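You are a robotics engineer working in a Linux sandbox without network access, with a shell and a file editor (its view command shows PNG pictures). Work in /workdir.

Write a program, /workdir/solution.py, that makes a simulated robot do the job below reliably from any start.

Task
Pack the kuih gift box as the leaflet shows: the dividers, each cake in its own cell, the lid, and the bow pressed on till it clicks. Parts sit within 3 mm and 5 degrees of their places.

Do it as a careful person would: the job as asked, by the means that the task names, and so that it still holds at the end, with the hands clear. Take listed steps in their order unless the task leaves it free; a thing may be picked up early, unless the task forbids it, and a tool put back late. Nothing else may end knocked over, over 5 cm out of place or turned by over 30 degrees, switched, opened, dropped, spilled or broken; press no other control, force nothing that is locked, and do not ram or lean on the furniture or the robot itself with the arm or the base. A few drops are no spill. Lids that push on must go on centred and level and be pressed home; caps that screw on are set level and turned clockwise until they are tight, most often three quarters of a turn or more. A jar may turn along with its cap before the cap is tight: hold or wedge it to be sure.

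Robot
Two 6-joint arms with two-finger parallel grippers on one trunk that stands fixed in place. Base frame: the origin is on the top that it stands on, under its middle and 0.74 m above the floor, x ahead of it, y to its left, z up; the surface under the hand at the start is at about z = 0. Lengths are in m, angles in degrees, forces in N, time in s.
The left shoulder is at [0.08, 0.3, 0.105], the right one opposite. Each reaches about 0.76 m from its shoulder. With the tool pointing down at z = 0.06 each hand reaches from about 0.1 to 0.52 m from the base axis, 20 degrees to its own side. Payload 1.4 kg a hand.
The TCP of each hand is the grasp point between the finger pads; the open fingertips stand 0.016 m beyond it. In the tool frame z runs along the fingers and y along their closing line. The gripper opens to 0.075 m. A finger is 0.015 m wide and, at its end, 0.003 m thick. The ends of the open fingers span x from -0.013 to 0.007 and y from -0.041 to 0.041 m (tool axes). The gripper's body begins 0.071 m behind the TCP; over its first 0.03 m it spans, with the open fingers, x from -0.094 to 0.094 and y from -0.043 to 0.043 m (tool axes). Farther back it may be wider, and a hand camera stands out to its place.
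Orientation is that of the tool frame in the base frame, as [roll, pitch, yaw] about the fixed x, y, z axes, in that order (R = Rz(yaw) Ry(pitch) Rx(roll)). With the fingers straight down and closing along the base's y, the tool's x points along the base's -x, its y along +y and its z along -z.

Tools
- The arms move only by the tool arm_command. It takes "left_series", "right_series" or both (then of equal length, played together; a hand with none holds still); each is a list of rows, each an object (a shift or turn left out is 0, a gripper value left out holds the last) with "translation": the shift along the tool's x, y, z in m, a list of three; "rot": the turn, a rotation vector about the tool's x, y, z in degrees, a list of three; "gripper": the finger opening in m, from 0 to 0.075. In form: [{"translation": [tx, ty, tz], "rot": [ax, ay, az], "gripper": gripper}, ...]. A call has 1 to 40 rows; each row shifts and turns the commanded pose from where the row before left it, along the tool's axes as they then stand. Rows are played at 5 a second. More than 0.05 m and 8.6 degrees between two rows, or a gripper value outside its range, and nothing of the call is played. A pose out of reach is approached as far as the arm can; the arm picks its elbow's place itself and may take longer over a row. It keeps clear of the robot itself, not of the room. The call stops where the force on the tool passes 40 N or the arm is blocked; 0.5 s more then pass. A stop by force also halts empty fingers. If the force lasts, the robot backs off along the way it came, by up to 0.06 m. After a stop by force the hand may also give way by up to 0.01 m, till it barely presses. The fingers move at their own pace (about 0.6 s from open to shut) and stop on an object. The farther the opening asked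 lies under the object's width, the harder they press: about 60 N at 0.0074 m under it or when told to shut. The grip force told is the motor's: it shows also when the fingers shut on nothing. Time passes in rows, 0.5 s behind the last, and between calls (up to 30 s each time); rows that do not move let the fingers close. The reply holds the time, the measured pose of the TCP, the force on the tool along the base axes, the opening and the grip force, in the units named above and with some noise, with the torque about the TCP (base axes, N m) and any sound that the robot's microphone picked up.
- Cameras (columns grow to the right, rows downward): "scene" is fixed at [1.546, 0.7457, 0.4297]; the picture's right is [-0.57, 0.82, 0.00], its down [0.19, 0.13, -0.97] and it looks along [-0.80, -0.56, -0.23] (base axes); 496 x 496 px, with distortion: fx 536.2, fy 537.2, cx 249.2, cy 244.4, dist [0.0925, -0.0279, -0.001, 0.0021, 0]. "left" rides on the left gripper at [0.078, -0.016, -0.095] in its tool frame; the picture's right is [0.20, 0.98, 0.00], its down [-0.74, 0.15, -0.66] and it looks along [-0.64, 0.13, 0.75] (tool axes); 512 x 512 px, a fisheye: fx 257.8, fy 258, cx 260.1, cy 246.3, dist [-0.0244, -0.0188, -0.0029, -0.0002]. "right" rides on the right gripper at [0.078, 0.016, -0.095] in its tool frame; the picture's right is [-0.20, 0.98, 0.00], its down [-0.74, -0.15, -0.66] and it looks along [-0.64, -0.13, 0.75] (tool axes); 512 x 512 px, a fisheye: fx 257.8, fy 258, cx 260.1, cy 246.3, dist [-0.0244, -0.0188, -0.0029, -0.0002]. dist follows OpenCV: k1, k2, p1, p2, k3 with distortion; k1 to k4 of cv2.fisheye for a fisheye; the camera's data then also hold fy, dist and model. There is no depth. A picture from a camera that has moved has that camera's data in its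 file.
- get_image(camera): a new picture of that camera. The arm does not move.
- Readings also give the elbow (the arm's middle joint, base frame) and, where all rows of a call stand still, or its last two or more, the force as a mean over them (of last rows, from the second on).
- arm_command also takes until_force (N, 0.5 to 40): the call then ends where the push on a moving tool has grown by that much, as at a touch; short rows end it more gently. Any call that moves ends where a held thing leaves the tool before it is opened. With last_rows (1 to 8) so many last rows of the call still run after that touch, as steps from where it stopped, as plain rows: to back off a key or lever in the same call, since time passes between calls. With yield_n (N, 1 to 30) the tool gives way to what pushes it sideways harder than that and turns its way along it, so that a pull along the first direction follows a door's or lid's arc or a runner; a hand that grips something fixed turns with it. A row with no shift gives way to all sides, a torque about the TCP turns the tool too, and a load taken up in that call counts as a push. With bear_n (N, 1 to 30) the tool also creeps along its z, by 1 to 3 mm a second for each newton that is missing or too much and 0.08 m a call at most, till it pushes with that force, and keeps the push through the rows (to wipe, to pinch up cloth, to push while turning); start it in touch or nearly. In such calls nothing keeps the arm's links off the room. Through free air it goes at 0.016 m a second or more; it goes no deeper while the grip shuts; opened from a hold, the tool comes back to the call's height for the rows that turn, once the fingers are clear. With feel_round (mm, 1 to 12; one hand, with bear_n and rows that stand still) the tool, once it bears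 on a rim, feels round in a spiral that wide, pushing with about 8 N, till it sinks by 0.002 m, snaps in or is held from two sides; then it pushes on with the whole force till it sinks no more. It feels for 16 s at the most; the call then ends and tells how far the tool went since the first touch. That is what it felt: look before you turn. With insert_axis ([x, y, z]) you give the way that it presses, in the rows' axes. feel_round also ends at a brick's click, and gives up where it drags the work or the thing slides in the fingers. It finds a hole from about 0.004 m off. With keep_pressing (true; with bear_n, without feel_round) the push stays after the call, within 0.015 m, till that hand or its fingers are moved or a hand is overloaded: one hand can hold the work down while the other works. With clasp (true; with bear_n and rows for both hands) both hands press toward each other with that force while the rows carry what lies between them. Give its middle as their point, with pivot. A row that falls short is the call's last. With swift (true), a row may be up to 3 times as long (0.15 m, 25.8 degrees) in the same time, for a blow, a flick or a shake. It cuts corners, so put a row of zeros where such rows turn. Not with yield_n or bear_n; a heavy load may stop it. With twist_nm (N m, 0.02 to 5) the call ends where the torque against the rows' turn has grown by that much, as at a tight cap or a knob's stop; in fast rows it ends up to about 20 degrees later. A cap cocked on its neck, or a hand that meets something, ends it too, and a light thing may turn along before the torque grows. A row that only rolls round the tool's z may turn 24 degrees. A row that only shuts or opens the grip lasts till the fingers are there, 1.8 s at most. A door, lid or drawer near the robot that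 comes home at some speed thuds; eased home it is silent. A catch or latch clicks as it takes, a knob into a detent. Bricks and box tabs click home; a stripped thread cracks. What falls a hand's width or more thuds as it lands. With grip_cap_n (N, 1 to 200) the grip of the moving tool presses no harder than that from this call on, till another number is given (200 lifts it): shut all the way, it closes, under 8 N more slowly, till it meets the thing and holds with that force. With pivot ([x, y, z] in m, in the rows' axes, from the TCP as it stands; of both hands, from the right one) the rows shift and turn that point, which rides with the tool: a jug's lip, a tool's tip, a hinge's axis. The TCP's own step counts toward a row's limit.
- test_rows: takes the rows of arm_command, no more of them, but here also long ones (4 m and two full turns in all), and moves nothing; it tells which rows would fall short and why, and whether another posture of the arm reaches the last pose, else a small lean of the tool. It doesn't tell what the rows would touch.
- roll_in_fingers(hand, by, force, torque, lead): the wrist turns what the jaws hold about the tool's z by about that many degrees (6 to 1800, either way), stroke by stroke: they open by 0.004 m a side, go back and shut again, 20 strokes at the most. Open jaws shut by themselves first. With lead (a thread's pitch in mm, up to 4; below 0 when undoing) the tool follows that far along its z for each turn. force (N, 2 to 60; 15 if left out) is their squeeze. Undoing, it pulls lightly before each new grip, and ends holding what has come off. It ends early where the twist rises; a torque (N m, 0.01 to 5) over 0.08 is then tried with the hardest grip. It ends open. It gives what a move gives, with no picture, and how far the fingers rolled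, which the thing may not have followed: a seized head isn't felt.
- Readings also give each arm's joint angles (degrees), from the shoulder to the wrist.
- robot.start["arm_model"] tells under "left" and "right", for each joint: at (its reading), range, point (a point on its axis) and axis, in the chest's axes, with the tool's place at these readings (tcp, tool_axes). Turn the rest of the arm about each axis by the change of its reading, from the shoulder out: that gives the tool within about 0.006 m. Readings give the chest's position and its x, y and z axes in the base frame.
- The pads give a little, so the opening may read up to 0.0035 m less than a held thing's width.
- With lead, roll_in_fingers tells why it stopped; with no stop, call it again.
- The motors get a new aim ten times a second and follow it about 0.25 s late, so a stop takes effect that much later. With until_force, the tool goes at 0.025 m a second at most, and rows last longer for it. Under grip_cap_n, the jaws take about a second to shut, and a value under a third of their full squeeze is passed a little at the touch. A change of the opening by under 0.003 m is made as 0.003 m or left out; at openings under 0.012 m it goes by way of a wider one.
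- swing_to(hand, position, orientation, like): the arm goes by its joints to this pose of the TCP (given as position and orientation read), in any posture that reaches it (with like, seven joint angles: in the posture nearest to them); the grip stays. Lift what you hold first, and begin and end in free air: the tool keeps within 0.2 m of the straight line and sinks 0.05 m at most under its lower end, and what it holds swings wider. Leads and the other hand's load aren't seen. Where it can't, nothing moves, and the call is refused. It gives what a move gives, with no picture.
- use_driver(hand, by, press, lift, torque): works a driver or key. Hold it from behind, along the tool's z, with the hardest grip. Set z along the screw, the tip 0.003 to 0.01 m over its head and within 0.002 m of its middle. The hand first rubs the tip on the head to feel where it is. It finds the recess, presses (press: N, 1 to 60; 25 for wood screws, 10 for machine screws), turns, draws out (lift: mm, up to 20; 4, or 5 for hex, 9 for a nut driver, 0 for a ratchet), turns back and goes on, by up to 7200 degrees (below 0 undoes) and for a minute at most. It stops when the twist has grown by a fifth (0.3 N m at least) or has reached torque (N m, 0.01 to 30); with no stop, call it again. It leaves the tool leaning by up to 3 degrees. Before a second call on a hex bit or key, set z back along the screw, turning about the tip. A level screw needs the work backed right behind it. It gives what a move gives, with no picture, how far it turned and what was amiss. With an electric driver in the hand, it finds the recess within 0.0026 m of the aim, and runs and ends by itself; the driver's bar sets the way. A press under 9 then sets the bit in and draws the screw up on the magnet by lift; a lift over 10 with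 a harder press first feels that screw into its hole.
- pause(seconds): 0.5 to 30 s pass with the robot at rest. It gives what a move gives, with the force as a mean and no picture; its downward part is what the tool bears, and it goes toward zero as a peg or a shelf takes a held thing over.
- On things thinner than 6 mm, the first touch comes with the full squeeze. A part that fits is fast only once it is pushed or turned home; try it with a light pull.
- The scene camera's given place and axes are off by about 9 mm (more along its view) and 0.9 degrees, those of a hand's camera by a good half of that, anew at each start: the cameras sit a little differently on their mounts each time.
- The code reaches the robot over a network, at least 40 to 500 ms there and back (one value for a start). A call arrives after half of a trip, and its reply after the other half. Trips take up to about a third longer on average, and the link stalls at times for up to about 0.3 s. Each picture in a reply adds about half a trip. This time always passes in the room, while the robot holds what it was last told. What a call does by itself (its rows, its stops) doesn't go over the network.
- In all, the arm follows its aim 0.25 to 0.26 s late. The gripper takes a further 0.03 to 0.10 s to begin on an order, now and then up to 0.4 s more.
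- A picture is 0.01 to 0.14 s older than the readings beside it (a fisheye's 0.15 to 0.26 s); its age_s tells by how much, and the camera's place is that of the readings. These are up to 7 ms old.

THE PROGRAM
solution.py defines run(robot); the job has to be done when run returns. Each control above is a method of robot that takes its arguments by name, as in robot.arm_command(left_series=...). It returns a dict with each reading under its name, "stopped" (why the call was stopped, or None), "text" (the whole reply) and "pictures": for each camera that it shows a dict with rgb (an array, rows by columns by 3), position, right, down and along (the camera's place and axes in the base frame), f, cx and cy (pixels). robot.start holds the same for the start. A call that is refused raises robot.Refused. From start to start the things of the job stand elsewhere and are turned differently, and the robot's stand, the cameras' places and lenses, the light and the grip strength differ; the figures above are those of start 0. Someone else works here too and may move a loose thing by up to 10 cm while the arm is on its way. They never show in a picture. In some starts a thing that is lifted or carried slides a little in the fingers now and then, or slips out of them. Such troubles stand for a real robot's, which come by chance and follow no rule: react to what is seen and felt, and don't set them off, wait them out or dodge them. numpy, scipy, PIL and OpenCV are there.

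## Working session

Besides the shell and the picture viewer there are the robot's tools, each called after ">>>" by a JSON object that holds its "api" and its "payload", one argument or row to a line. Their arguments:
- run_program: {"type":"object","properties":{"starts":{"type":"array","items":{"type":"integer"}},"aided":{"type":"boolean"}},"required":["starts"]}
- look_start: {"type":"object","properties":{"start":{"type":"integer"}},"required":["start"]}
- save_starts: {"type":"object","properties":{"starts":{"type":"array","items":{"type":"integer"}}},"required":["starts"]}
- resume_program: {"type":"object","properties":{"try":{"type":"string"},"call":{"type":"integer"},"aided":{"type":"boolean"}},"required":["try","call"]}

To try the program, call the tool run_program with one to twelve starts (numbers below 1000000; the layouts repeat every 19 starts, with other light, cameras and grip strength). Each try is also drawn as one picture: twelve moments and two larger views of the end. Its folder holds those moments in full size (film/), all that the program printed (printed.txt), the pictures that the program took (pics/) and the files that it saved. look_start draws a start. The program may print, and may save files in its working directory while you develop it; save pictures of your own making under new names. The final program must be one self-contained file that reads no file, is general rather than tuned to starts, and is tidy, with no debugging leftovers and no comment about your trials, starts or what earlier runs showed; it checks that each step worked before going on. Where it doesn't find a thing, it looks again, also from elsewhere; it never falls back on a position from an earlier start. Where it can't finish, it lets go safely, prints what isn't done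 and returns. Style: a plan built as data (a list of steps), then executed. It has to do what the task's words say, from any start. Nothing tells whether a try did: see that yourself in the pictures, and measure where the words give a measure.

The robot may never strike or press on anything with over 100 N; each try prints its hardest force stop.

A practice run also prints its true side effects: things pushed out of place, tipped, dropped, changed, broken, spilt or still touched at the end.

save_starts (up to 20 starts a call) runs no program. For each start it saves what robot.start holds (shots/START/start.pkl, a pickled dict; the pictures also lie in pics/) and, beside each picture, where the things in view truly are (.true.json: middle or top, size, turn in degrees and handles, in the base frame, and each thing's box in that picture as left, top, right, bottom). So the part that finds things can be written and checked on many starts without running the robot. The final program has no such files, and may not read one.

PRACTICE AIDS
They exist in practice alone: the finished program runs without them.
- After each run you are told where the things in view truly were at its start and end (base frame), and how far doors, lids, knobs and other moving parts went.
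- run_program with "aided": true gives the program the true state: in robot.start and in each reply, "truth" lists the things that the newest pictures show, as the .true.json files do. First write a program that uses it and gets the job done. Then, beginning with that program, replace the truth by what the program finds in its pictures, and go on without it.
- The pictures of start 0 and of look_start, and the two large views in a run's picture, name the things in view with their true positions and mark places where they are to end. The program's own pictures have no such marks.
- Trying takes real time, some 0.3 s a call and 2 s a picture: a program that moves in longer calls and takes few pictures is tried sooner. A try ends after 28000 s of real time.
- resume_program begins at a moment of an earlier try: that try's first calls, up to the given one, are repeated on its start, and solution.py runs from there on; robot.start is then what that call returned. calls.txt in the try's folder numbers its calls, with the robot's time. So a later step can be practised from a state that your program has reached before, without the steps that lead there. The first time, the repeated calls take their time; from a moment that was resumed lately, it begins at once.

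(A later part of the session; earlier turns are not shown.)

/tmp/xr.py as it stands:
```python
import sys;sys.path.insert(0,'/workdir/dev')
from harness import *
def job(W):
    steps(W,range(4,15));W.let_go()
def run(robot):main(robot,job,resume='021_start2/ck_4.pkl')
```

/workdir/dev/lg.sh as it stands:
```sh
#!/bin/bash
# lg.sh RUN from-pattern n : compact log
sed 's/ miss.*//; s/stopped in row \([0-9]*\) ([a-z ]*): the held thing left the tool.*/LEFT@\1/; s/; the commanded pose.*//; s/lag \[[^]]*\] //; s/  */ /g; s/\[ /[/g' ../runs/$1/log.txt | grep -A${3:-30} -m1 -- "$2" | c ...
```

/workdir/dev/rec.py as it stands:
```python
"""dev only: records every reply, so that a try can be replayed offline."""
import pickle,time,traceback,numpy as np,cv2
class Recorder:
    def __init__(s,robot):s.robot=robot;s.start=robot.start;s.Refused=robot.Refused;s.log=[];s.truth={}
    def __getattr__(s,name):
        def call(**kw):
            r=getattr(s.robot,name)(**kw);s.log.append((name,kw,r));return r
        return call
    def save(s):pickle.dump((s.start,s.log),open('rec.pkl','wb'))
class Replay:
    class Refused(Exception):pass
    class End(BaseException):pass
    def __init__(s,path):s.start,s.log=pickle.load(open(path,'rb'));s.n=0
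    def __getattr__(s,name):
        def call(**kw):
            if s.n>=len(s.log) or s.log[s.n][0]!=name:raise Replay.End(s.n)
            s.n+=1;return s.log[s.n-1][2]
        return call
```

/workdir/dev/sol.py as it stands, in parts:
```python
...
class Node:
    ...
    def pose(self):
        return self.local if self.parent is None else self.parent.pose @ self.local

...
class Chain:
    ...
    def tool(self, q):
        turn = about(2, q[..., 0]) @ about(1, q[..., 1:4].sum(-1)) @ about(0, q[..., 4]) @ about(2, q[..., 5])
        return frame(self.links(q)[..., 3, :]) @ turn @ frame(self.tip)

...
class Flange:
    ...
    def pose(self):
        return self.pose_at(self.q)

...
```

```bash
cd /workdir/dev; cat harness.py xr.py; cat build.py; ls ../runs | tail -12; ls ../runs/064_start16 | head -30
```

```text
"""dev: runs a function on a Packer with logging, drawn pictures, checkpoints and a recording."""
import sys,os,time,traceback,pickle,copy;sys.path.insert(0,'/workdir/dev')
import sol,dbg,cv2,numpy as np
from sol import *
from rec import Recorder,Replay
np.set_printoptions(precision=1,suppress=True,linewidth=200)
U=spread(1,1,1,1,1,1)
LOG=[];CFG=dict(out='.',draw=True,base=0)
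def log(*a):LOG.append(' '.join(str(x) for x in a))
def say(*a):log(*a);print(*a)
def calls(R):return CFG['base']+(len(R.log) if isinstance(R,Recorder) else R.n)
def patch(cls,name):
    def deco(f):
        old=getattr(cls,name);old=getattr(old,'orig',old)
        def new(s,*a,**k):return f(old,s,*a,**k)
        new.orig=old;setattr(cls,name,new)
    return deco
@patch(World,'look')
def _(f,W,arm,*wanted):
    r=f(W,arm,*wanted)
    log('look',W.looks,arm.side,dbg.tracks(W,wanted) if wanted else '','MISSED '+','.join(dbg.short(t) for t in W.things if t.missed) if any(t.missed for t in W.things) else '', 'inhand %s'%(untwist(arm.held.local)/U) if arm.held else '')
    if CFG['draw']:cv2.imwrite(f"{CFG['out']}/L{W.looks:03d}.jpg",dbg.draw(W,arm,sol),[1,88])
    return r
@patch(World,'judge')
def _(f,W,arm,node,*a):
    m=f(W,arm,node,*a);node.latest=dbg.Brief(m);return m
@patch(Arm,'send')
def _(f,a,poses,grip=None,**kw):
    try:r=f(a,poses,grip,**kw);return r
    except Exception as e:r=repr(e);raise
    finally:
        if 'r' in locals():
            e=a.told(a.reply)
            ex=[x for x in a.reply['text'].split('\n') if not x.startswith(('left','right','time','chest'))]
            log(' ',calls(a.robot),'t%.0f'%a.reply['time'],a.side[0],len(poses),'p',a.pose[:3,3]*1e3,'lag',(poses[-1]-e)[:3,3]*1e3,'F',a.force,'w%.1f g%.1f'%(a.opening*1e3,a.reply[a.side+'_grip_force']),r or '',' '.join(ex)[:200])
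@patch(Arm,'follow')
def _(f,a,path,stride,**kw):
    r=f(a,path,stride,**kw);g=a.chain.tool(np.array(path[-1]));e=a.chain.tool(a.q)
    LOG[-1]+=' miss %s %.1f'%((e-g)[:3,3]*1e3,sol.apart(e,g)[1]/DEG);return r
@patch(Setback,'__init__')
def _(f,e,*a):
    f(e,*a);log('SETBACK',a[0])
class P(pickle.Pickler):
    def persistent_id(s,o):
        if isinstance(o,(Recorder,Replay)):return 'robot'
        if isinstance(o,(View,Match)):return 'none'
        if isinstance(o,Shape):return 'none'
        if isinstance(o,Step):return PLAN.index(o) if o in PLAN else None
        if isinstance(o,dict) and 'pictures' in o:return 'reply'
def ck(W,name):
    log('CK',name,calls(W.robot))
    with open(f"{CFG['out']}/ck_{name}.pkl",'wb') as f:P(f).dump((calls(W.robot),W))
def load(path,R):
    class Un(pickle.Unpickler):
        def persistent_load(s,i):return PLAN[i] if isinstance(i,int) else dict(robot=R,none=None,reply=R.start)[i]
    CFG['base'],W=Un(open(path,'rb')).load()
    for t in W.things:t.shape,t.bulk,t.family=(TOPS if t.parent is W.box and t.kind in TOPS else SHAPES)[t.kind],BULKS[t.kind],t.kind.split()[-1]
    W.setbacks=0
    for t in W.things:t.home=getattr(t,'home',None);t.taken_at=getattr(t,'taken_at',t.home);t.seen=t.seen or -2
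    for t in W.things:t.period=PERIODS.get(t.kind,90)*DEG
    for a in W.arms:a.shunned=getattr(a,'shunned',[])
    return W
def main(robot,job,out='.',resume=None):
    CFG.update(out=out,base=0);LOG.clear()
    R=robot if isinstance(robot,Replay) else Recorder(robot);W=load('/workdir/runs/'+resume,R) if resume else Packer(R);t0=time.time()
    try:job(W)
    except Replay.End as e:print('replay ends at',e)
    except Exception:
        print(traceback.format_exc()[-(60 if 'too many' in traceback.format_exc()[-40:] else 500):])
    print('real %.0fs cpu %.0fs looks %d calls %d'%(time.time()-t0,time.process_time(),W.looks,calls(R)))
    open(out+'/log.txt','w').write('\n'.join(LOG)+'\n')
    if R is not robot:R.save();ck(W,'end')
    return W
def err(W,way):return untwist(inv(W.box.pose@way.place)@way.thing.pose)/U
@patch(Packer,'way')
def _(f,W,step,things=None):
    w=f(W,step,things)
    if things is None:log('WAY',step.kind,w and '%s %.1f tilt %.0f at %s'%(w.arm.side,w.cost,np.arccos(-w.grasp[2,2])/DEG,w.grasp[:3,3]*1e3))
    return w
@patch(Packer,'sits')
def _(f,W,step,*a):
    t=W.packed.get(step)
    if t is None or t.parent is not W.box:return f(W,step,*a)
    last=[t.pose];put=t.put
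    t.put=lambda *x:(last.append(t.pose),put(*x))
    try:r=f(W,step,*a)
    finally:del t.put
    T=inv(W.seat(t,step.place))@(last[-1] if len(last)>1 else t.pose)
    log('SITS',step.kind,r,T[:3,3]*1e3,'%.1f %.1f'%(np.arccos(min(T[2,2],1))/DEG,wrap(yaw_of(T),np.pi/2)/DEG));return r
@patch(Packer,'stand')
def _(f,W,steps,*a):
    t=time.process_time();r=f(W,steps,*a)
    log('STAND',len(steps),r and '%s %s %.0f -> %s %.0f rel %.0f'%(r[0].arm.side,r[0].path[0,:2,3]*1e3,yaw_of(r[0].path[0])/DEG,r[0].path[-1,:2,3]*1e3,yaw_of(r[0].path[-1])/DEG,r[1]/DEG),'%.0fs'%(time.process_time()-t));return r
def told(h):return h and '%s %s turn %.0f tilt %.0f at %s by %s'%(dbg.short(h.thing),h.arm.side,yaw_of(inv(h.path[0])@h.path[-1])/DEG,np.arccos(-h.poses[0,2,2])/DEG,h.grasp[:2,3]*1e3,(h.path[-1]-h.path[0])[:2,3]*1e3)
@patch(Packer,'lid_haul')
def _(f,W,*but):
    h=f(W,*but);log('HAUL',len(but),'lack %.0f'%(1e3*W.lid_lack(W.lid.pose)),told(h));return h
@patch(Packer,'tugs')
def _(f,W,*but):
    hs=f(W,*but);log('TUGS',len(but),np.array([1e3*W.too_far(d.pose) for d in W.contents(W.rack)]),' | '.join(told(h) for h in hs));return hs
def steps(W,ks):
    for k in ks:ck(W,k);W.do(PLAN,k)
import sys;sys.path.insert(0,'/workdir/dev')
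from harness import *
def job(W):
    try:steps(W,range(K0,K1));print('ALL DONE')
    except Setback as e:print('GAVE UP',e);ck(W,'fail')
    W.let_go()
def run(robot):main(robot,job,resume='RUN/ck_K0.pkl')
import glob,sys
def source(upto='z'):
    return '\n\n'.join(open(f).read().rstrip('\n')+'\n' for f in sorted(glob.glob('/workdir/dev/src/*.py')) if f.split('/')[-1][0]<=upto)
def load(upto='z',name='sol'):
    open(f'/workdir/dev/{name}.py','w').write(source(upto))
if __name__=='__main__':
    load()
    if len(sys.argv)>1:open('/workdir/solution.py','w').write(source() if sys.argv[1]=='final' else open(sys.argv[1]).read())
058_start9
059_start0
060_start0
061_start0
062_start9
063_start9
064_start0
064_start10
064_start11
064_start16
064_start3
064_start7
L001.jpg
L002.jpg
L003.jpg
L004.jpg
L005.jpg
L006.jpg
L007.jpg
L008.jpg
L009.jpg
L010.jpg
L011.jpg
L012.jpg
L013.jpg
L014.jpg
L015.jpg
L016.jpg
L017.jpg
L018.jpg
L019.jpg
L020.jpg
L021.jpg
L022.jpg
L023.jpg
L024.jpg
L025.jpg
L026.jpg
L027.jpg
L028.jpg
L029.jpg
L030.jpg
```

```bash
cd /workdir/dev; grep -n "SETBACK\|CK " ../runs/064_start16/log.txt | cut -c1-150; W=170 ./lg.sh 064_start16 "CK 14" 50
```

```text
25:CK 0 24
56:CK 1 48
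83:CK 2 72
110:CK 3 96
136:CK 4 119
163:CK 5 142
188:CK 6 164
212:CK 7 185
237:CK 8 207
260:CK 9 227
282:CK 10 246
309:CK 11 270
332:CK 12 290
361:CK 13 316
405:CK 14 348
456:SETBACK the bow does not sit right
573:SETBACK the bow is nowhere to be seen
649:SETBACK the bow is nowhere to be seen
725:SETBACK the bow is nowhere to be seen
801:SETBACK the bow is nowhere to be seen
877:SETBACK the bow is nowhere to be seen
953:SETBACK the bow is nowhere to be seen
954:SETBACK too many setbacks
955:CK fail 885
CK 14 348
WAY bow right 0.7 tilt 20 at [0. 3.9 28.5]
 349 t559 r 11 p [314.7 -224.8 84.1] F [2. 1.3 1.3] w62.2 g0.0 
look 106 right bow:91/216/3455/118 MISSED yd 
 351 t561 r 7 p [321.6 -223.2 43.4] F [0. 0.4 1.5] w62.2 g0.0 
look 107 right bow:94/268/5075/112 MISSED yd 
 353 t563 r 4 p [323.1 -221.9 28.7] F [0.1 -0.5 2.4] w62.2 g0.0 
 354 t564 r 3 p [321.5 -222.9 27.5] F [1.7 1. 0.5] w62.2 g0.0 
 355 t565 r 2 p [320.7 -223.2 26.7] F [-1.7 -0.2 -0.4] w51.0 g0.1 
 356 t568 r 5 p [321. -223. 27.3] F [0.1 0.2 0.1] w37.8 g4.0 
 357 t570 r 8 p [320.8 -223.7 76.8] F [1.1 0.1 0.3] w35.3 g4.0 
look 108 right bow:84/174/4050/113 MISSED yd inhand [5.4 -0.1 26.7 -116.7 -116.7 20. ]
 359 t574 r 14 p [474.8 -59.8 119.5] F [-8.8 -5.4 -4.2] w35.3 g4.1 
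look 109 right bow:82/180/4089/118 lid:95/1355/5186/142 MISSED yd inhand [5.6 -0. 26.1 -116.8 -116.8 19.8]
 361 t577 r 5 p [473.8 -57.2 91.9] F [-8.7 -3.9 -3.4] w45.1 g6.6 
look 110 right bow:79/212/5347/118 lid:95/1435/5180/144 MISSED yd inhand [5.7 -0. 25.9 -116.9 -116.9 19.7]
 363 t578 r 3 p [474.3 -57.3 89.1] F [-1.1 0.1 0.2] w45.4 g5.2 
 364 t580 r 3 p [474.5 -57.3 88.9] F [-3.4 -2. -0.8] w45.4 g5.4 
 365 t581 r 3 p [475.3 -58.1 88.5] F [0.1 0.2 0.6] w45.4 g5.2 
 366 t582 r 3 p [474.5 -58.5 87.3] F [-4. -1.9 -1.8] w45.4 g5.5 
look 111 right bow:83/210/5394/117 lid:89/1465/5096/133 MISSED yd inhand [5.7 -0. 25.8 -116.9 -116.9 19.7]
 368 t585 r 5 p [478.8 -55.7 81.7] F [1.5 1.3 1.5] w45.4 g4.1 
 369 t586 r 3 p [481.1 -54.5 79.2] F [2.2 1.5 2.9] w45.4 g4.8 
 370 t587 r 4 p [480.9 -55.1 77.3] F [-8.1 -4.5 -3.7] w45.4 g4.4 
 371 t588 r 2 p [481. -54.2 76.2] F [0.7 0.2 -0.2] w57.4 g0.1 
 372 t590 r 7 p [480.6 -54.1 124.8] F [-3.2 -2. -1.6] w57.4 g0.1 
look 112 right bow:49/240/4132/95 MISSED yd 
 374 t593 r 9 p [453.3 -66.7 154.9] F [4.7 2.5 2.3] w57.4 g0.0 
look 113 right bow:50/192/2763/95 MISSED yd 
 376 t597 r 11 p [461.6 -89.7 149.7] F [2.5 2.2 0.7] w57.4 g0.0 
look 114 right bow:45/170/2398/95 MISSED yd 
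 378 t598 r 4 p [451.5 -97.9 144. ] F [2.9 1.5 1.6] w57.4 g0.1 
look 115 right bow:54/164/2341/97 MISSED yd 
 380 t600 r 4 p [445.4 -90.3 152.5] F [-3.4 -2.2 -2. ] w57.4 g0.1 
look 116 right bow:52/162/2121/97 MISSED yd 
 382 t603 r 7 p [434.6 -74.3 142.6] F [3. 1.5 0.5] w57.4 g0.0 
look 117 right bow:44/166/2411/100 MISSED yd 
 384 t605 r 4 p [442.2 -68.8 145.9] F [-3.5 -2.5 -2.1] w57.4 g0.0 
look 118 right bow:44/170/2320/101 MISSED yd 
 386 t608 l 10 p [271.4 300.6 330.5] F [-1.4 1.6 -2.7] w75.0 g0.0 
look 119 left MISSED bow,yd 
 388 t611 l 10 p [281.5 134.6 254.3] F [-0.3 1.4 -2. ] w50.1 g0.0 
look 120 left MISSED bow,yd 
 390 t613 l 8 p [291.8 124.4 332.7] F [1.3 -0.8 2. ] w15.1 g0.1 
look 121 left MISSED bow,yd 
 392 t617 l 12 p [331.3 355.3 257. ] F [-2. -0.7 -2. ] w74.8 g0.0 
look 122 left MISSED bow,yd 
 394 t619 l 8 p [250.8 303.9 332.5] F [-0.2 0.1 0.4] w74.8 g0.0 
 395 t622 r 13 p [275.2 -299.1 317.5] F [0.7 1.6 0.4] w75.0 g0.0 
look 123 right MISSED yd 
SITS bow False [-4.1 -7.1 8.4] 2.5 -29.8
```

```bash
cd /workdir/dev; for r in 0 3 7 10 11 16; do echo == $r; awk '/CK 13/,/CK 14/' ../runs/064_start$r/log.txt | tail -16 | head -11| sed 's/lag \[[^]]*\] //; s/  */ /g; s/\[ /[/g; s/MISSED.*//' | cut -c1-130; done
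```

```text
== 0
 461 t710 r 3 p [432.9 -37. 78.3] F [0.3 -0.2 -1.6] w14.7 g59.9 miss [-0.9 -0.8 -2.2] 0.5
 462 t711 r 3 p [432.8 -36.9 78.3] F [0.8 0.2 -1.3] w14.7 g60.2 miss [-0.9 -0.8 -2.1] 0.5
 463 t712 r 3 p [433.8 -36.2 80.1] F [0.1 -0. -2.1] w14.7 g60.1 miss [0.3 -0.3 -0.3] 0.2
look 132 right lid:72/1560/2313/110 box:38/725/20426/92 
 465 t716 r 8 p [433.6 -36.4 66.3] F [-0.6 -0.3 0.7] w14.7 g60.1 miss [-0. -0.3 0.8] 0.2
 466 t717 r 3 p [434. -35.9 60.4] F [-0.5 0.1 1.2] w14.7 g60.4 
 467 t718 r 3 p [435.4 -35.3 59.9] F [-1.3 -0.1 6.9] w14.7 g59.9 
 468 t719 r 3 p [435.6 -35.7 59.7] F [-1.6 0.3 10.7] w14.7 g60.6 
 469 t720 r 3 p [436.3 -36.1 59.1] F [-5.3 -2.4 12.1] w14.7 g59.9 
 470 t722 r 3 p [436.5 -36.4 58.7] F [-6.1 -3.3 15.9] w14.7 g59.4 
 471 t723 r 4 p [436.7 -36.9 60.5] F [-1.1 -1.1 -1.1] w14.7 g60.4 
== 3
 601 t1099 r 3 p [264.5 167.2 79.2] F [1.4 4.2 -0.9] w14.8 g53.5 miss [-0.5 0.9 0. ] 0.2
 602 t1101 r 3 p [264. 165.8 78.7] F [1. 2.7 -1. ] w14.8 g54.0 miss [0. -0.9 -0.6] 0.1
 603 t1102 r 3 p [264. 165.4 79.5] F [-1.7 -2.9 -1.1] w14.8 g53.9 miss [0.1 -1.4 0.2] 0.4
 604 t1104 r 7 p [265.1 166.6 66.8] F [-0.3 0.7 -0.1] w14.8 g54.1 miss [-0.1 0.3 1.5] 0.3
 605 t1105 r 3 p [265.6 166.9 60.1] F [-0.2 0.5 1.6] w14.8 g53.6 
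 606 t1107 r 3 p [266.5 167.1 59.1] F [-0.6 0.5 5.9] w14.8 g54.4 
 607 t1108 r 3 p [266.6 167. 58.8] F [-0.8 0.2 9.3] w14.8 g54.3 
 608 t1110 r 3 p [267. 167.1 58.5] F [-1.8 -1. 11. ] w14.8 g54.0 
 609 t1111 r 3 p [266.9 167. 57.9] F [-3.1 -3.3 12.2] w14.8 g54.0 
 610 t1112 r 3 p [266.7 166.8 57.3] F [-4.4 -5.6 15.4] w14.8 g54.1 
 611 t1114 r 4 p [267.3 166.4 59.9] F [-1.2 -2.5 -2. ] w14.8 g54.4 
== 7
 344 t659 l 3 p [324. 251.7 79.9] F [-0.6 1. -0.7] w15.0 g49.9 miss [-1.6 -0.9 -0.2] 0.3
 345 t661 l 3 p [324.6 252. 79.3] F [-0.9 -0.9 -0.4] w15.0 g49.9 miss [-0.8 0.1 -0.7] 0.3
 346 t662 l 3 p [324.8 252.6 79.4] F [-2.2 -0.1 -1.8] w15.0 g50.0 miss [-0.8 -0.1 -0.6] 0.4
look 109 left lid:86/1595/4194/95 box:49/895/7965/54 
 348 t666 l 3 p [325.7 253.5 79.5] F [1.5 -0.2 -0. ] w15.0 g49.8 miss [0.1 0.2 0.4] 0.2
 349 t667 l 3 p [325.5 252.7 79.8] F [0.7 -0.1 -0.8] w15.0 g49.6 miss [-0. -0.2 0.7] 0.1
 350 t670 l 7 p [326. 252.4 64.9] F [0. -0.2 -0.1] w15.0 g49.9 miss [0.6 0.1 -0.2] 0.1
 351 t671 l 3 p [327.6 252.1 59.8] F [-0.9 0.2 3.5] w15.0 g49.6 
 352 t673 l 3 p [327.8 252.1 59.7] F [-2.9 0.6 10.4] w14.7 g50.0 
 353 t674 l 3 p [328. 252.1 59.5] F [-8. 1.3 18.4] w14.7 g50.0 
 354 t676 l 4 p [327.7 252.1 60.1] F [-2.3 0.6 -2.2] w14.7 g49.9 
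== 10
 496 t814 r 8 p [434.1 87.3 67.4] F [0.5 0.2 -1.1] w14.8 g60.3 miss [-0.1 0.6 1. ] 0.3
 497 t815 r 3 p [434.2 87.1 61.3] F [1.2 2.2 0.7] w14.8 g60.4 
 498 t816 r 3 p [436.4 88.1 60.4] F [-0.7 -0.6 2.4] w14.8 g59.8 
 499 t818 r 3 p [436.5 88.3 59.9] F [0.4 2.5 7.8] w14.8 g60.4 
 500 t819 r 3 p [437.1 87.6 59.2] F [-0.1 2.7 9.9] w14.8 g60.0 
 501 t820 r 3 p [436.9 87.7 58.6] F [-1.3 1.5 10.7] w14.8 g60.2 
 502 t821 r 3 p [436.9 87.7 57.8] F [-2.5 0.7 13.9] w14.6 g60.2 
 503 t822 r 3 p [436.8 87.7 57.3] F [-3.5 -0.1 15.1] w14.8 g59.9 
 504 t824 r 4 p [437.2 87. 61.4] F [4.5 6.5 0.5] w14.8 g60.3 
 505 t825 r 2 p [436.9 87.3 60.6] F [-1. -1.1 -0.4] w27.8 g0.1 
 506 t827 r 8 p [438.4 89.9 116.3] F [-2.7 -5.5 -2.9] w27.8 g0.0 miss [1.6 2.5 5.9] 1.3
== 11
look 134 right lid:67/1595/7340/108 box:39/970/14644/66 
 475 t920 r 7 p [515.3 64.7 67.1] F [0. 1.2 0. ] w14.7 g55.2 miss [0.5 0.3 1.4] 0.2
 476 t921 r 3 p [515.1 64.8 61. ] F [1.6 0.4 1.3] w14.7 g55.6 
 477 t923 r 3 p [515.7 65.1 60.2] F [1.9 0.9 5. ] w14.7 g55.6 
 478 t924 r 3 p [515.4 65.3 59.6] F [-0.7 -2. 6. ] w14.7 g54.4 
 479 t926 r 3 p [515.7 66.4 59.3] F [-2.9 -3.3 7. ] w14.7 g55.2 
 480 t927 r 3 p [515.5 66.7 59. ] F [-1.5 -2.9 11.6] w14.7 g55.7 
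 481 t928 r 3 p [515.2 67. 58.5] F [-1.2 -2.7 13.4] w14.7 g54.8 
 482 t930 r 3 p [515.2 67. 58.2] F [-2.6 -4.4 13.9] w14.7 g55.0 
 483 t931 r 3 p [515.3 67. 58.2] F [-3.9 -5.2 15.6] w14.7 g55.5 
 484 t933 r 4 p [514.6 66.4 61.3] F [2.4 1.1 -0.7] w14.7 g55.4 
== 16
 335 t539 r 3 p [470.7 -59. 78.8] F [2. 1.2 0.2] w15.1 g50.4 miss [-0.9 -0.1 -1.8] 0.4
 336 t540 r 3 p [471.5 -58.2 80.7] F [-2.5 -2.1 -2.8] w15.1 g50.1 miss [-0.2 0.8 0.1] 0.2
look 104 right lid:92/1605/6350/137 box:56/985/8989/61 
 338 t544 r 7 p [470.9 -59. 64.8] F [-3.7 -1.3 -1.3] w15.1 g50.0 miss [-0.1 -1.3 -0.9] 0.1
 339 t545 r 3 p [471.3 -58.7 59.9] F [1.2 0.4 1. ] w15.1 g50.0 
 340 t546 r 3 p [471.3 -58.5 59.4] F [4.6 2.9 6.5] w15.1 g50.2 
 341 t547 r 3 p [471. -58.3 59. ] F [3.7 3.1 9. ] w15.1 g50.1 
 342 t548 r 3 p [471. -58.6 58.5] F [2.1 2.2 11.4] w15.1 g50.0 
 343 t550 r 3 p [473.1 -57.9 57.9] F [1.1 1.5 13.4] w15.1 g50.2 
 344 t551 r 3 p [473.2 -58.1 57.5] F [0.1 0.7 15.2] w15.1 g49.8 
 345 t552 r 4 p [473.4 -58.2 59.5] F [-4.1 -2.2 -1.6] w15.1 g49.3 
```

```bash
cd /workdir/dev; f(){ sed -n "$2,$3p" ../runs/$1/log.txt | sed 's/stopped in row \([0-9]*\) ([a-z ]*): the held thing left the tool.*/LEFT@\1/; s/; the commanded pose.*//; s/lag \[[^]]*\] //; s/  */ /g; s/\[ /[/g; s/inhand.*//' | cut -c1-150; }; grep -n "SETBACK" ../runs/064_start{0,3,7,10,11}/log.txt | cut -c8-120; f 064_start3 440 530
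```

```text
/064_start0/log.txt:274:SETBACK the pink cake does not sit right
/064_start0/log.txt:508:SETBACK the grip on the lid is amiss
/064_start3/log.txt:317:SETBACK the hand was stopped
/064_start3/log.txt:473:SETBACK the blue cake does not sit right
/064_start3/log.txt:488:SETBACK the hand was stopped
/064_start3/log.txt:526:SETBACK the hand was stopped
/064_start3/log.txt:606:SETBACK the box is not seen
/064_start3/log.txt:624:SETBACK the box is not seen
/064_start3/log.txt:645:SETBACK the box is not seen
/064_start3/log.txt:661:SETBACK the box is not seen
/064_start7/log.txt:391:SETBACK the box is not seen
/064_start10/log.txt:151:SETBACK the yellow divider does not sit right
/064_start10/log.txt:524:SETBACK the grip on the lid is amiss
/064_start10/log.txt:537:SETBACK the grip on the lid is amiss
/064_start11/log.txt:518:SETBACK the box is not seen
WAY blue cake right 2.3 tilt 28 at [0. 4.6 21.6]
 392 t726 l 15 p [213.4 420.9 314.2] F [1.3 -0.9 -2.3] w40.0 g0.1 miss [0.2 -3.7 -0.1] 0.5
 393 t730 r 15 p [115.5 -107.7 76.6] F [0.7 -0.2 1.3] w50.0 g0.2 miss [2.1 0. -1.9] 0.3
look 117 right bc:93/320/2976/109 MISSED box,yd 
 395 t733 r 6 p [124.6 -108.3 41.8] F [-1. 1.1 2.4] w50.0 g0.1 miss [0.6 0.6 1.2] 0.5
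look 118 right bc:95/418/4053/110 MISSED yd 
 397 t735 r 4 p [127.1 -108.7 25.9] F [-0.4 -0.5 1.3] w50.0 g0.0 miss [1.2 0.6 0.1] 0.4
 398 t736 r 3 p [126.8 -108.8 26.8] F [0.7 0.4 -0.6] w50.0 g0.0 miss [0.4 0.8 1.1] 0.4
 399 t738 r 3 p [126.9 -110.2 25.7] F [0.2 -1.8 -0.2] w50.0 g0.2 miss [1. -0.8 -0.1] 0.5
 400 t739 r 3 p [125.2 -109.3 25.7] F [1. -0.8 -0.9] w50.0 g0.0 miss [-0.7 0.1 -0.1] 0.2
 401 t740 r 2 p [125.2 -109.1 26.1] F [-0.1 1.1 -0.1] w38.1 g0.0 
 402 t743 r 5 p [125.1 -108.6 26.1] F [0.2 -0. 0.1] w31.4 g2.5 
 403 t745 r 8 p [124.5 -108.4 77. ] F [1.7 -2.8 -4.2] w31.4 g2.6 miss [-0.1 -0.1 0.6] 0.3
look 119 right bc:95/246/3542/113 MISSED yd 
 405 t750 r 16 p [164.1 -42.4 243.8] F [-1. 0. -1.3] w31.4 g2.9 miss [1.3 0.8 -3.1] 0.6
 406 t752 r 10 p [285.7 16.7 217.5] F [-1.5 -1.4 -2.2] w31.4 g2.7 miss [0.5 -0.4 1.4] 0.2
 407 t756 r 15 p [211. 231.6 77. ] F [0.3 -0.4 -0.3] w31.4 g2.2 miss [-0.9 2.9 -1.1] 0.2
look 120 right bc:76/250/3571/110 box:68/790/10924/125 
 409 t758 r 2 p [210.6 228.3 66.5] F [3.4 11.5 2.4] w31.4 g2.2 miss [0.2 -0.9 -1.6] 0.4
look 121 right bc:58/254/3588/109 box:66/825/10754/123 
 411 t762 r 7 p [209.2 229.6 34.9] F [0.8 3. 0.2] w31.4 g2.6 miss [-1. 0.3 1.7] 0.3
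 412 t763 r 3 p [210.2 229. 32.2] F [1. 3.5 0.7] w31.4 g2.6 miss [0.6 -0.5 1.2] 0.3
 413 t765 r 3 p [209.9 228.8 30.5] F [2.5 7.8 0.8] w31.4 g2.6 miss [0.3 -0.8 -0.5] 0.2
 414 t766 r 3 p [209.9 228.8 30.6] F [0.7 2.8 -0.4] w31.4 g3.1 miss [-0.5 -0.6 -0.4] 0.2
 415 t767 r 3 p [210.2 228.7 30.5] F [-0.1 -0.2 -0.6] w31.4 g2.2 miss [-0.2 -0.7 -0.5] 0.2
 416 t769 r 3 p [210.2 228.7 30.6] F [0.3 1.7 -0.2] w31.4 g2.7 miss [-0.2 -0.7 -0.4] 0.2
 417 t770 r 1 p [211.1 230.4 29.3] F [0.4 0.2 -0.1] w31.4 g2.7 miss [0.8 1. 2.3] 0.2
 418 t771 r 2 p [211. 231.1 28.4] F [0.8 4.5 0.7] w40.3 g0.0 
 419 t773 r 7 p [210.7 232.8 82.2] F [-1.2 -2.2 -1.1] w40.3 g0.1 miss [0.3 1.7 3.7] 0.7
look 122 right bc:100/164/1606/111 box:74/790/10202/121 MISSED yd 
 421 t776 r 7 p [240.4 193.9 118.7] F [0.9 3.1 0.7] w40.3 g0.1 miss [-0.2 1.6 3.1] 0.6
look 123 right bc:100/122/796/111 MISSED yd 
SITS blue cake False [-0.2 -2.7 0.1] 0.1 0.0
SETBACK the blue cake does not sit right
 423 t778 r 4 p [231.5 208.3 103.2] F [1.8 2.9 1.4] w40.3 g0.1 miss [0. 0.1 3.9] 0.5
look 124 right bc:97/134/1012/111 MISSED yd 
SITS blue cake False [-0.2 -2.7 0.1] 0.1 0.1
WAY blue cake left 3.6 tilt 12 at [-0. -3.2 28.1]
 425 t784 r 22 p [259.8 -335. 313.7] F [1.2 0.6 2.3] w40.3 g0.0 miss [-0.5 -1.7 -1.7] 0.5
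 426 t790 l 23 p [212.5 246.2 88. ] F [0.1 0.4 0.4] w40.0 g0.1 miss [0.8 0.3 -1.7] 0.6
look 125 left bc:100/160/1631/110 
 428 t792 l 6 p [211. 241.8 48.8] F [0.4 0.6 1.1] w40.0 g0.1 miss [-0.3 1.7 -0.6] 0.3
look 126 left bc:92/184/2076/109 
 430 t795 l 4 p [210.5 241.9 34.4] F [-0.1 0.1 1.5] w40.0 g0.0 miss [-0.6 2.5 -0.1] 0.2
 431 t796 l 3 p [210.7 240. 33.7] F [0.6 1.2 -0.3] w40.0 g0.1 miss [-0.6 0.4 -0.7] 0.2
 432 t797 l 2 p [210.6 239.9 33.2] F [-0.9 0.5 -0.7] w37.0 g0.1 
 433 t800 l 5 p [211.1 239.8 34.4] F [-0.6 -0.1 0.5] w30.3 g2.3 
 434 t802 l 8 p [211.1 240.2 75.3] F [1.2 0. 0.9] w22.9 g0.0 LEFT@7
SETBACK the hand was stopped
 435 t803 l 4 p [211.1 240.5 75.3] F [-0.1 0.1 -0.2] w22.9 g0.0 
 436 t807 l 15 p [236.7 245.9 124.8] F [-2.1 0.2 -2.4] w22.9 g0.0 miss [1. -0. -1.6] 0.3
look 127 left bc:61/212/1835/107 
WAY blue cake left 5.2 tilt 20 at [-0. -3.9 28.5]
 438 t812 l 15 p [209.8 251.5 89.6] F [1.1 -1.1 1.1] w41.1 g0.1 miss [-0.7 0.8 0.7] 0.3
look 128 left bc:98/172/1909/109 
 440 t815 l 7 p [210.5 241.7 50.7] F [-0.1 0.6 0.9] w41.1 g0.0 miss [0.1 -0.8 1.1] 0.3
look 129 left bc:99/134/2302/109 
 442 t817 l 4 p [209.4 240.7 34.6] F [0.9 1.1 1.5] w41.1 g0.0 miss [-0.6 -0.4 -0.2] 0.4
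 443 t819 l 2 p [209.3 240.8 34.6] F [-0.2 -0.1 0.7] w38.1 g0.2 
 444 t821 l 5 p [208.4 241. 34.2] F [0.2 0.7 0.5] w27.8 g3.9 
 445 t823 l 8 p [209. 241.9 84. ] F [-1.2 0.2 -1.8] w27.8 g4.0 miss [0.8 1.2 -0.3] 0.3
look 130 left bc:84/264/3329/109 
 447 t825 l 3 p [211.1 239.1 82.7] F [-1.3 -0.2 -0.8] w27.8 g3.7 miss [0.2 1.5 -0.7] 0.5
look 131 left bc:91/262/3321/109 box:79/485/11173/125 
 449 t827 l 1 p [211.3 237.4 75.9] F [0.3 0.1 -0.3] w27.8 g3.8 miss [0.1 -0.8 2.1] 0.5
look 132 left bc:83/258/3333/110 box:75/480/12362/125 
 451 t830 l 7 p [211.1 237.5 38.7] F [0.9 0.3 1.6] w27.8 g4.2 miss [0.1 -0.3 -0.1] 0.3
 452 t831 l 3 p [211.6 237.4 37.5] F [2.1 -0.5 1.1] w27.8 g4.0 miss [0.8 0.1 0.9] 0.3
 453 t833 l 3 p [211.2 237.7 35.7] F [-1.9 -1.2 -1.1] w27.8 g3.4 miss [0.3 0.1 -1. ] 0.4
 454 t834 l 1 p [212. 236.7 34.4] F [0.5 1.1 2.1] w27.8 g3.8 miss [0.8 -1.4 1.8] 0.1
 455 t835 l 2 p [211.8 236.7 34. ] F [-0.3 0.2 -0. ] w40.0 g0.0 
 456 t837 l 8 p [213.3 236. 85.1] F [-1.8 0.2 -2.3] w40.0 g0.0 miss [1.5 -0.6 1.1] 0.7
look 133 left bc:100/164/1659/110 box:74/535/11898/122 
SITS blue cake True [-1.1 1.6 0. ] 0.1 0.0
CK 11 457
WAY pink cake left 1.1 tilt 12 at [3.2 -0. 21.1]
 458 t842 l 16 p [279.8 -6.5 82.1] F [-1.8 4. -1.3] w50.7 g0.1 miss [-0.1 1. 1.7] 0.1
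look 134 left pc:74/202/2675/117 MISSED yd,yd 
 460 t845 l 7 p [283.4 -11. 41.1] F [3.5 -3.5 1.2] w50.7 g0.1 miss [-0.9 -2. 1.3] 0.3
look 135 left pc:90/246/4067/97 MISSED yd,yd 
 462 t847 l 4 p [283.7 -10.3 25.2] F [0.3 -1. 1.3] w50.7 g0.0 miss [-0.2 -0.7 0.2] 0.1
 463 t849 l 3 p [285.6 -8.7 24. ] F [-1.4 0.9 -0.1] w50.7 g0.1 miss [0.8 0.3 -1. ] 0.3
 464 t850 l 3 p [284.8 -9. 24.2] F [1.5 -2.9 -0.5] w50.7 g0.1 miss [-0. 0.1 -0.8] 0.2
 465 t851 l 2 p [285. -8.9 24.3] F [-0.1 -0.5 -0.8] w37.7 g0.0 
 466 t854 l 5 p [285.1 -8.7 25.3] F [0.8 -1.1 -0.2] w25.2 g13.2 
 467 t855 l 8 p [284.4 -9.2 25.7] F [0.8 -0.8 0.1] w25.9 g6.2 LEFT@1
SETBACK the hand was stopped
 468 t856 l 4 p [284.3 -9.1 25. ] F [0.5 -0.2 0.1] w25.9 g5.0 
 469 t858 l 8 p [283.1 -7.3 73.6] F [0.6 -0.1 -2.2] w25.9 g5.1 miss [-0.6 2.4 -1.4] 0.6
WAY pink cake left 0.7 tilt 12 at [3. 0. 21.4]
 470 t863 l 17 p [270.8 232.7 78. ] F [1.8 -1.8 0.3] w25.9 g5.0 miss [-1. 0.2 0.7] 0.1
```

```bash
cd /workdir/dev; cat > f.sh <<'E'
#!/bin/bash
sed -n "$2,$3p" ../runs/$1/log.txt | sed 's/stopped in row \([0-9]*\) ([a-z ]*): the held thing left the tool.*/LEFT@\1/; s/; the commanded pose.*//; s/lag \[[^]]*\] //; s/  */ /g; s/\[ /[/g; s/inhand.*//' | cut -c1-${W:-140}
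E
chmod +x f.sh; ./f.sh 064_start10 122 185
```

```text
CK 1 110
WAY yellow divider left 1.1 tilt 41 at [51.4 -0. 27.7]
 111 t184 l 10 p [658.6 192.5 79.4] F [-1.9 0.6 -0.7] w17.0 g0.2 miss [0.4 0.2 -3.6] 0.2
look 33 left yd:63/226/1229/106 
 113 t186 l 6 p [673. 186.4 50.6] F [-3.2 0.2 -1.1] w17.0 g0.0 miss [-0.8 -1.1 2.6] 0.2
look 34 left yd:95/152/1904/108 
 115 t188 l 4 p [675.3 186.2 34.8] F [1.1 -0.3 1.4] w17.0 g0.0 miss [-0.3 -0.6 1. ] 0.3
 116 t189 l 2 p [675.3 185.9 34.7] F [-6.2 1.1 0. ] w2.0 g59.9 
 117 t192 l 10 p [658. 189.3 81.3] F [2.9 -0.1 0.6] w2.0 g60.3 miss [0.7 -0.4 -2.4] 0.1
look 35 left yd:95/186/1798/105 
 119 t196 l 17 p [368.4 263.3 86.1] F [3.4 -1.3 0.4] w2.0 g60.1 miss [-0.8 -0.7 1.5] 0.2
look 36 left yd:70/182/1732/109 box:66/1025/27967/134 
 121 t199 l 5 p [365.5 258. 75.6] F [-0.3 -1.1 0.8] w2.0 g59.4 miss [-0.1 -0. -0. ] 0.1
look 37 left yd:82/186/1798/108 box:61/1045/27820/135 
 123 t201 l 3 p [364.8 258.9 71. ] F [-0.3 -0.7 0.7] w2.0 g60.1 miss [-0.9 -0. -1.6] 0.3
 124 t203 l 3 p [365.8 260.1 72.2] F [0.3 -0.5 -1. ] w2.0 g59.7 miss [0.1 1.2 -0.4] 0.1
 125 t204 l 3 p [365.5 259.3 72.2] F [-0.5 0.6 -0.6] w2.0 g59.6 miss [-0.4 -0.4 -0.4] 0.2
look 38 left yd:82/184/1792/108 box:62/1040/28842/135 
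 127 t207 l 6 p [370.6 266.8 71.5] F [-1.3 0.6 -0.1] w2.0 g59.8 miss [-1.7 -0. -0.1] 0.4
 128 t209 l 10 p [370. 264.7 50.1] F [0.9 0.2 2.8] w2.0 g59.8 miss [-1.6 -2.5 1.4] 0.3
 129 t211 l 6 p [370.3 265. 35.4] F [0.1 -1.3 2.7] w2.0 g59.8 miss [-0.3 0.3 2.8] 0.2
 130 t212 l 2 p [370. 265.6 33.7] F [-0.4 -0.2 1.4] w11.0 g0.1 
 131 t215 l 8 p [370.2 267.3 84. ] F [-1.4 1.1 -1.5] w11.0 g0.0 miss [0.1 1.7 0.3] 0.3
look 39 left yd:66/114/1262/100 box:63/1000/29550/136 
 133 t219 l 15 p [414.1 320.5 118. ] F [-2.4 -0.5 -1.1] w11.0 g0.1 miss [0.5 0.1 1.7] 0.2
look 40 left yd:76/270/2943/111 
 135 t222 l 7 p [407.7 325.3 123.2] F [-3.5 -0.2 -1.9] w11.0 g0.1 miss [-0.6 1.3 -0.5] 0.3
look 41 left yd:72/266/2446/110 
SITS yellow divider False [0. 0.6 -3.1] 2.9 -0.2
SETBACK the yellow divider does not sit right
 137 t224 l 7 p [426.2 319.5 113.3] F [-5.2 0. -1.8] w11.0 g0.0 miss [-0.3 -0.8 1.5] 0.3
look 42 left yd:70/286/2644/111 
 139 t228 l 11 p [409. 331.6 127.6] F [0.6 -0.4 -0. ] w11.0 g0.2 miss [1.4 0.3 -0.7] 0.2
look 43 left yd:77/250/1072/110 
SITS yellow divider False [0. 0.7 -3.3] 3.1 -0.2
WAY yellow divider left 0.5 tilt 20 at [49.9 -0. 28. ]
 141 t231 l 8 p [367.6 260. 88.6] F [3.9 -0.2 1.4] w17.0 g0.0 miss [0.5 -0.8 0.3] 0.3
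look 44 left yd:93/94/865/96 
 143 t233 l 7 p [372.7 265.1 49.3] F [-0.1 0.2 3.5] w17.0 g0.0 miss [1.3 0.1 0.7] 0.2
look 45 left yd:89/96/1288/102 
 145 t235 l 4 p [373. 266.3 34.2] F [-1.4 -0.4 0.8] w17.0 g0.1 miss [1.1 -0.2 0.6] 0.2
 146 t236 l 3 p [372.5 266.4 34. ] F [2.7 -0.7 0.5] w17.0 g0.1 miss [0.6 -0.4 0.4] 0.2
 147 t237 l 2 p [372. 266.8 33.9] F [-2. 0.2 0.3] w2.0 g59.3 
 148 t240 l 8 p [371.5 268.6 85.2] F [-1.3 0.2 -2.1] w2.0 g60.4 miss [-0.7 1.7 1.4] 0.2
look 46 left yd:100/106/1416/106 
 150 t241 l 3 p [369.9 266.2 85.6] F [3.9 -0.3 1. ] w2.0 g59.4 miss [-0.6 -0.5 0.9] 0.1
look 47 left yd:98/108/1405/106 box:75/900/19059/129 
 152 t243 l 5 p [367.7 261.9 73.9] F [-3.7 0.2 -1.1] w2.0 g60.1 miss [0.5 1.5 -1.6] 0.5
look 48 left yd:98/104/1394/106 box:68/795/19335/132 
 154 t246 l 3 p [368.6 261.8 72.7] F [1.8 -0.4 -0.2] w2.0 g60.0 miss [1.3 0.2 0.2] 0.3
 155 t247 l 3 p [365.7 262.3 72.9] F [-1.7 1. -1. ] w2.0 g60.2 miss [-1.6 0.7 0.4] 0.4
 156 t248 l 3 p [367.3 261.5 72.7] F [0.2 0. 0.1] w2.0 g59.8 miss [0. 0.3 0.2] 0.2
look 49 left yd:92/108/1386/106 box:69/780/19646/130 
 158 t251 l 6 p [372.4 268.8 70.5] F [-2.8 0.1 -0.2] w2.0 g59.8 miss [-1.5 -0.3 -0.9] 0.3
 159 t254 l 11 p [371.5 267. 48.2] F [0.4 0.1 1.1] w2.0 g60.1 miss [-1.6 -2.6 -0.4] 0.4
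 160 t256 l 7 p [371.9 266.4 34.1] F [-0.5 1.3 3. ] w2.0 g59.9 miss [-0.5 -1.4 1.5] 0.6
 161 t257 l 2 p [371.9 267.1 32. ] F [1. 0.1 1.6] w11.0 g0.2 
 162 t259 l 8 p [371.1 266.9 80.7] F [0.7 -0.8 -0.8] w11.0 g0.0 miss [-0.9 0. -1.3] 0.1
look 50 left yd:98/156/981/99 box:73/800/19061/132 
 164 t262 l 8 p [405.6 326.3 116. ] F [-4.4 -0.4 -2.3] w11.0 g0.1 miss [0.3 -1. -0.8] 0.2
look 51 left yd:73/344/2025/110 
SITS yellow divider True [0. 0.1 -1.2] 1.4 0.4
CK 2 165
WAY white divider left 1.2 tilt 41 at [59.4 -0. 27.7]
```

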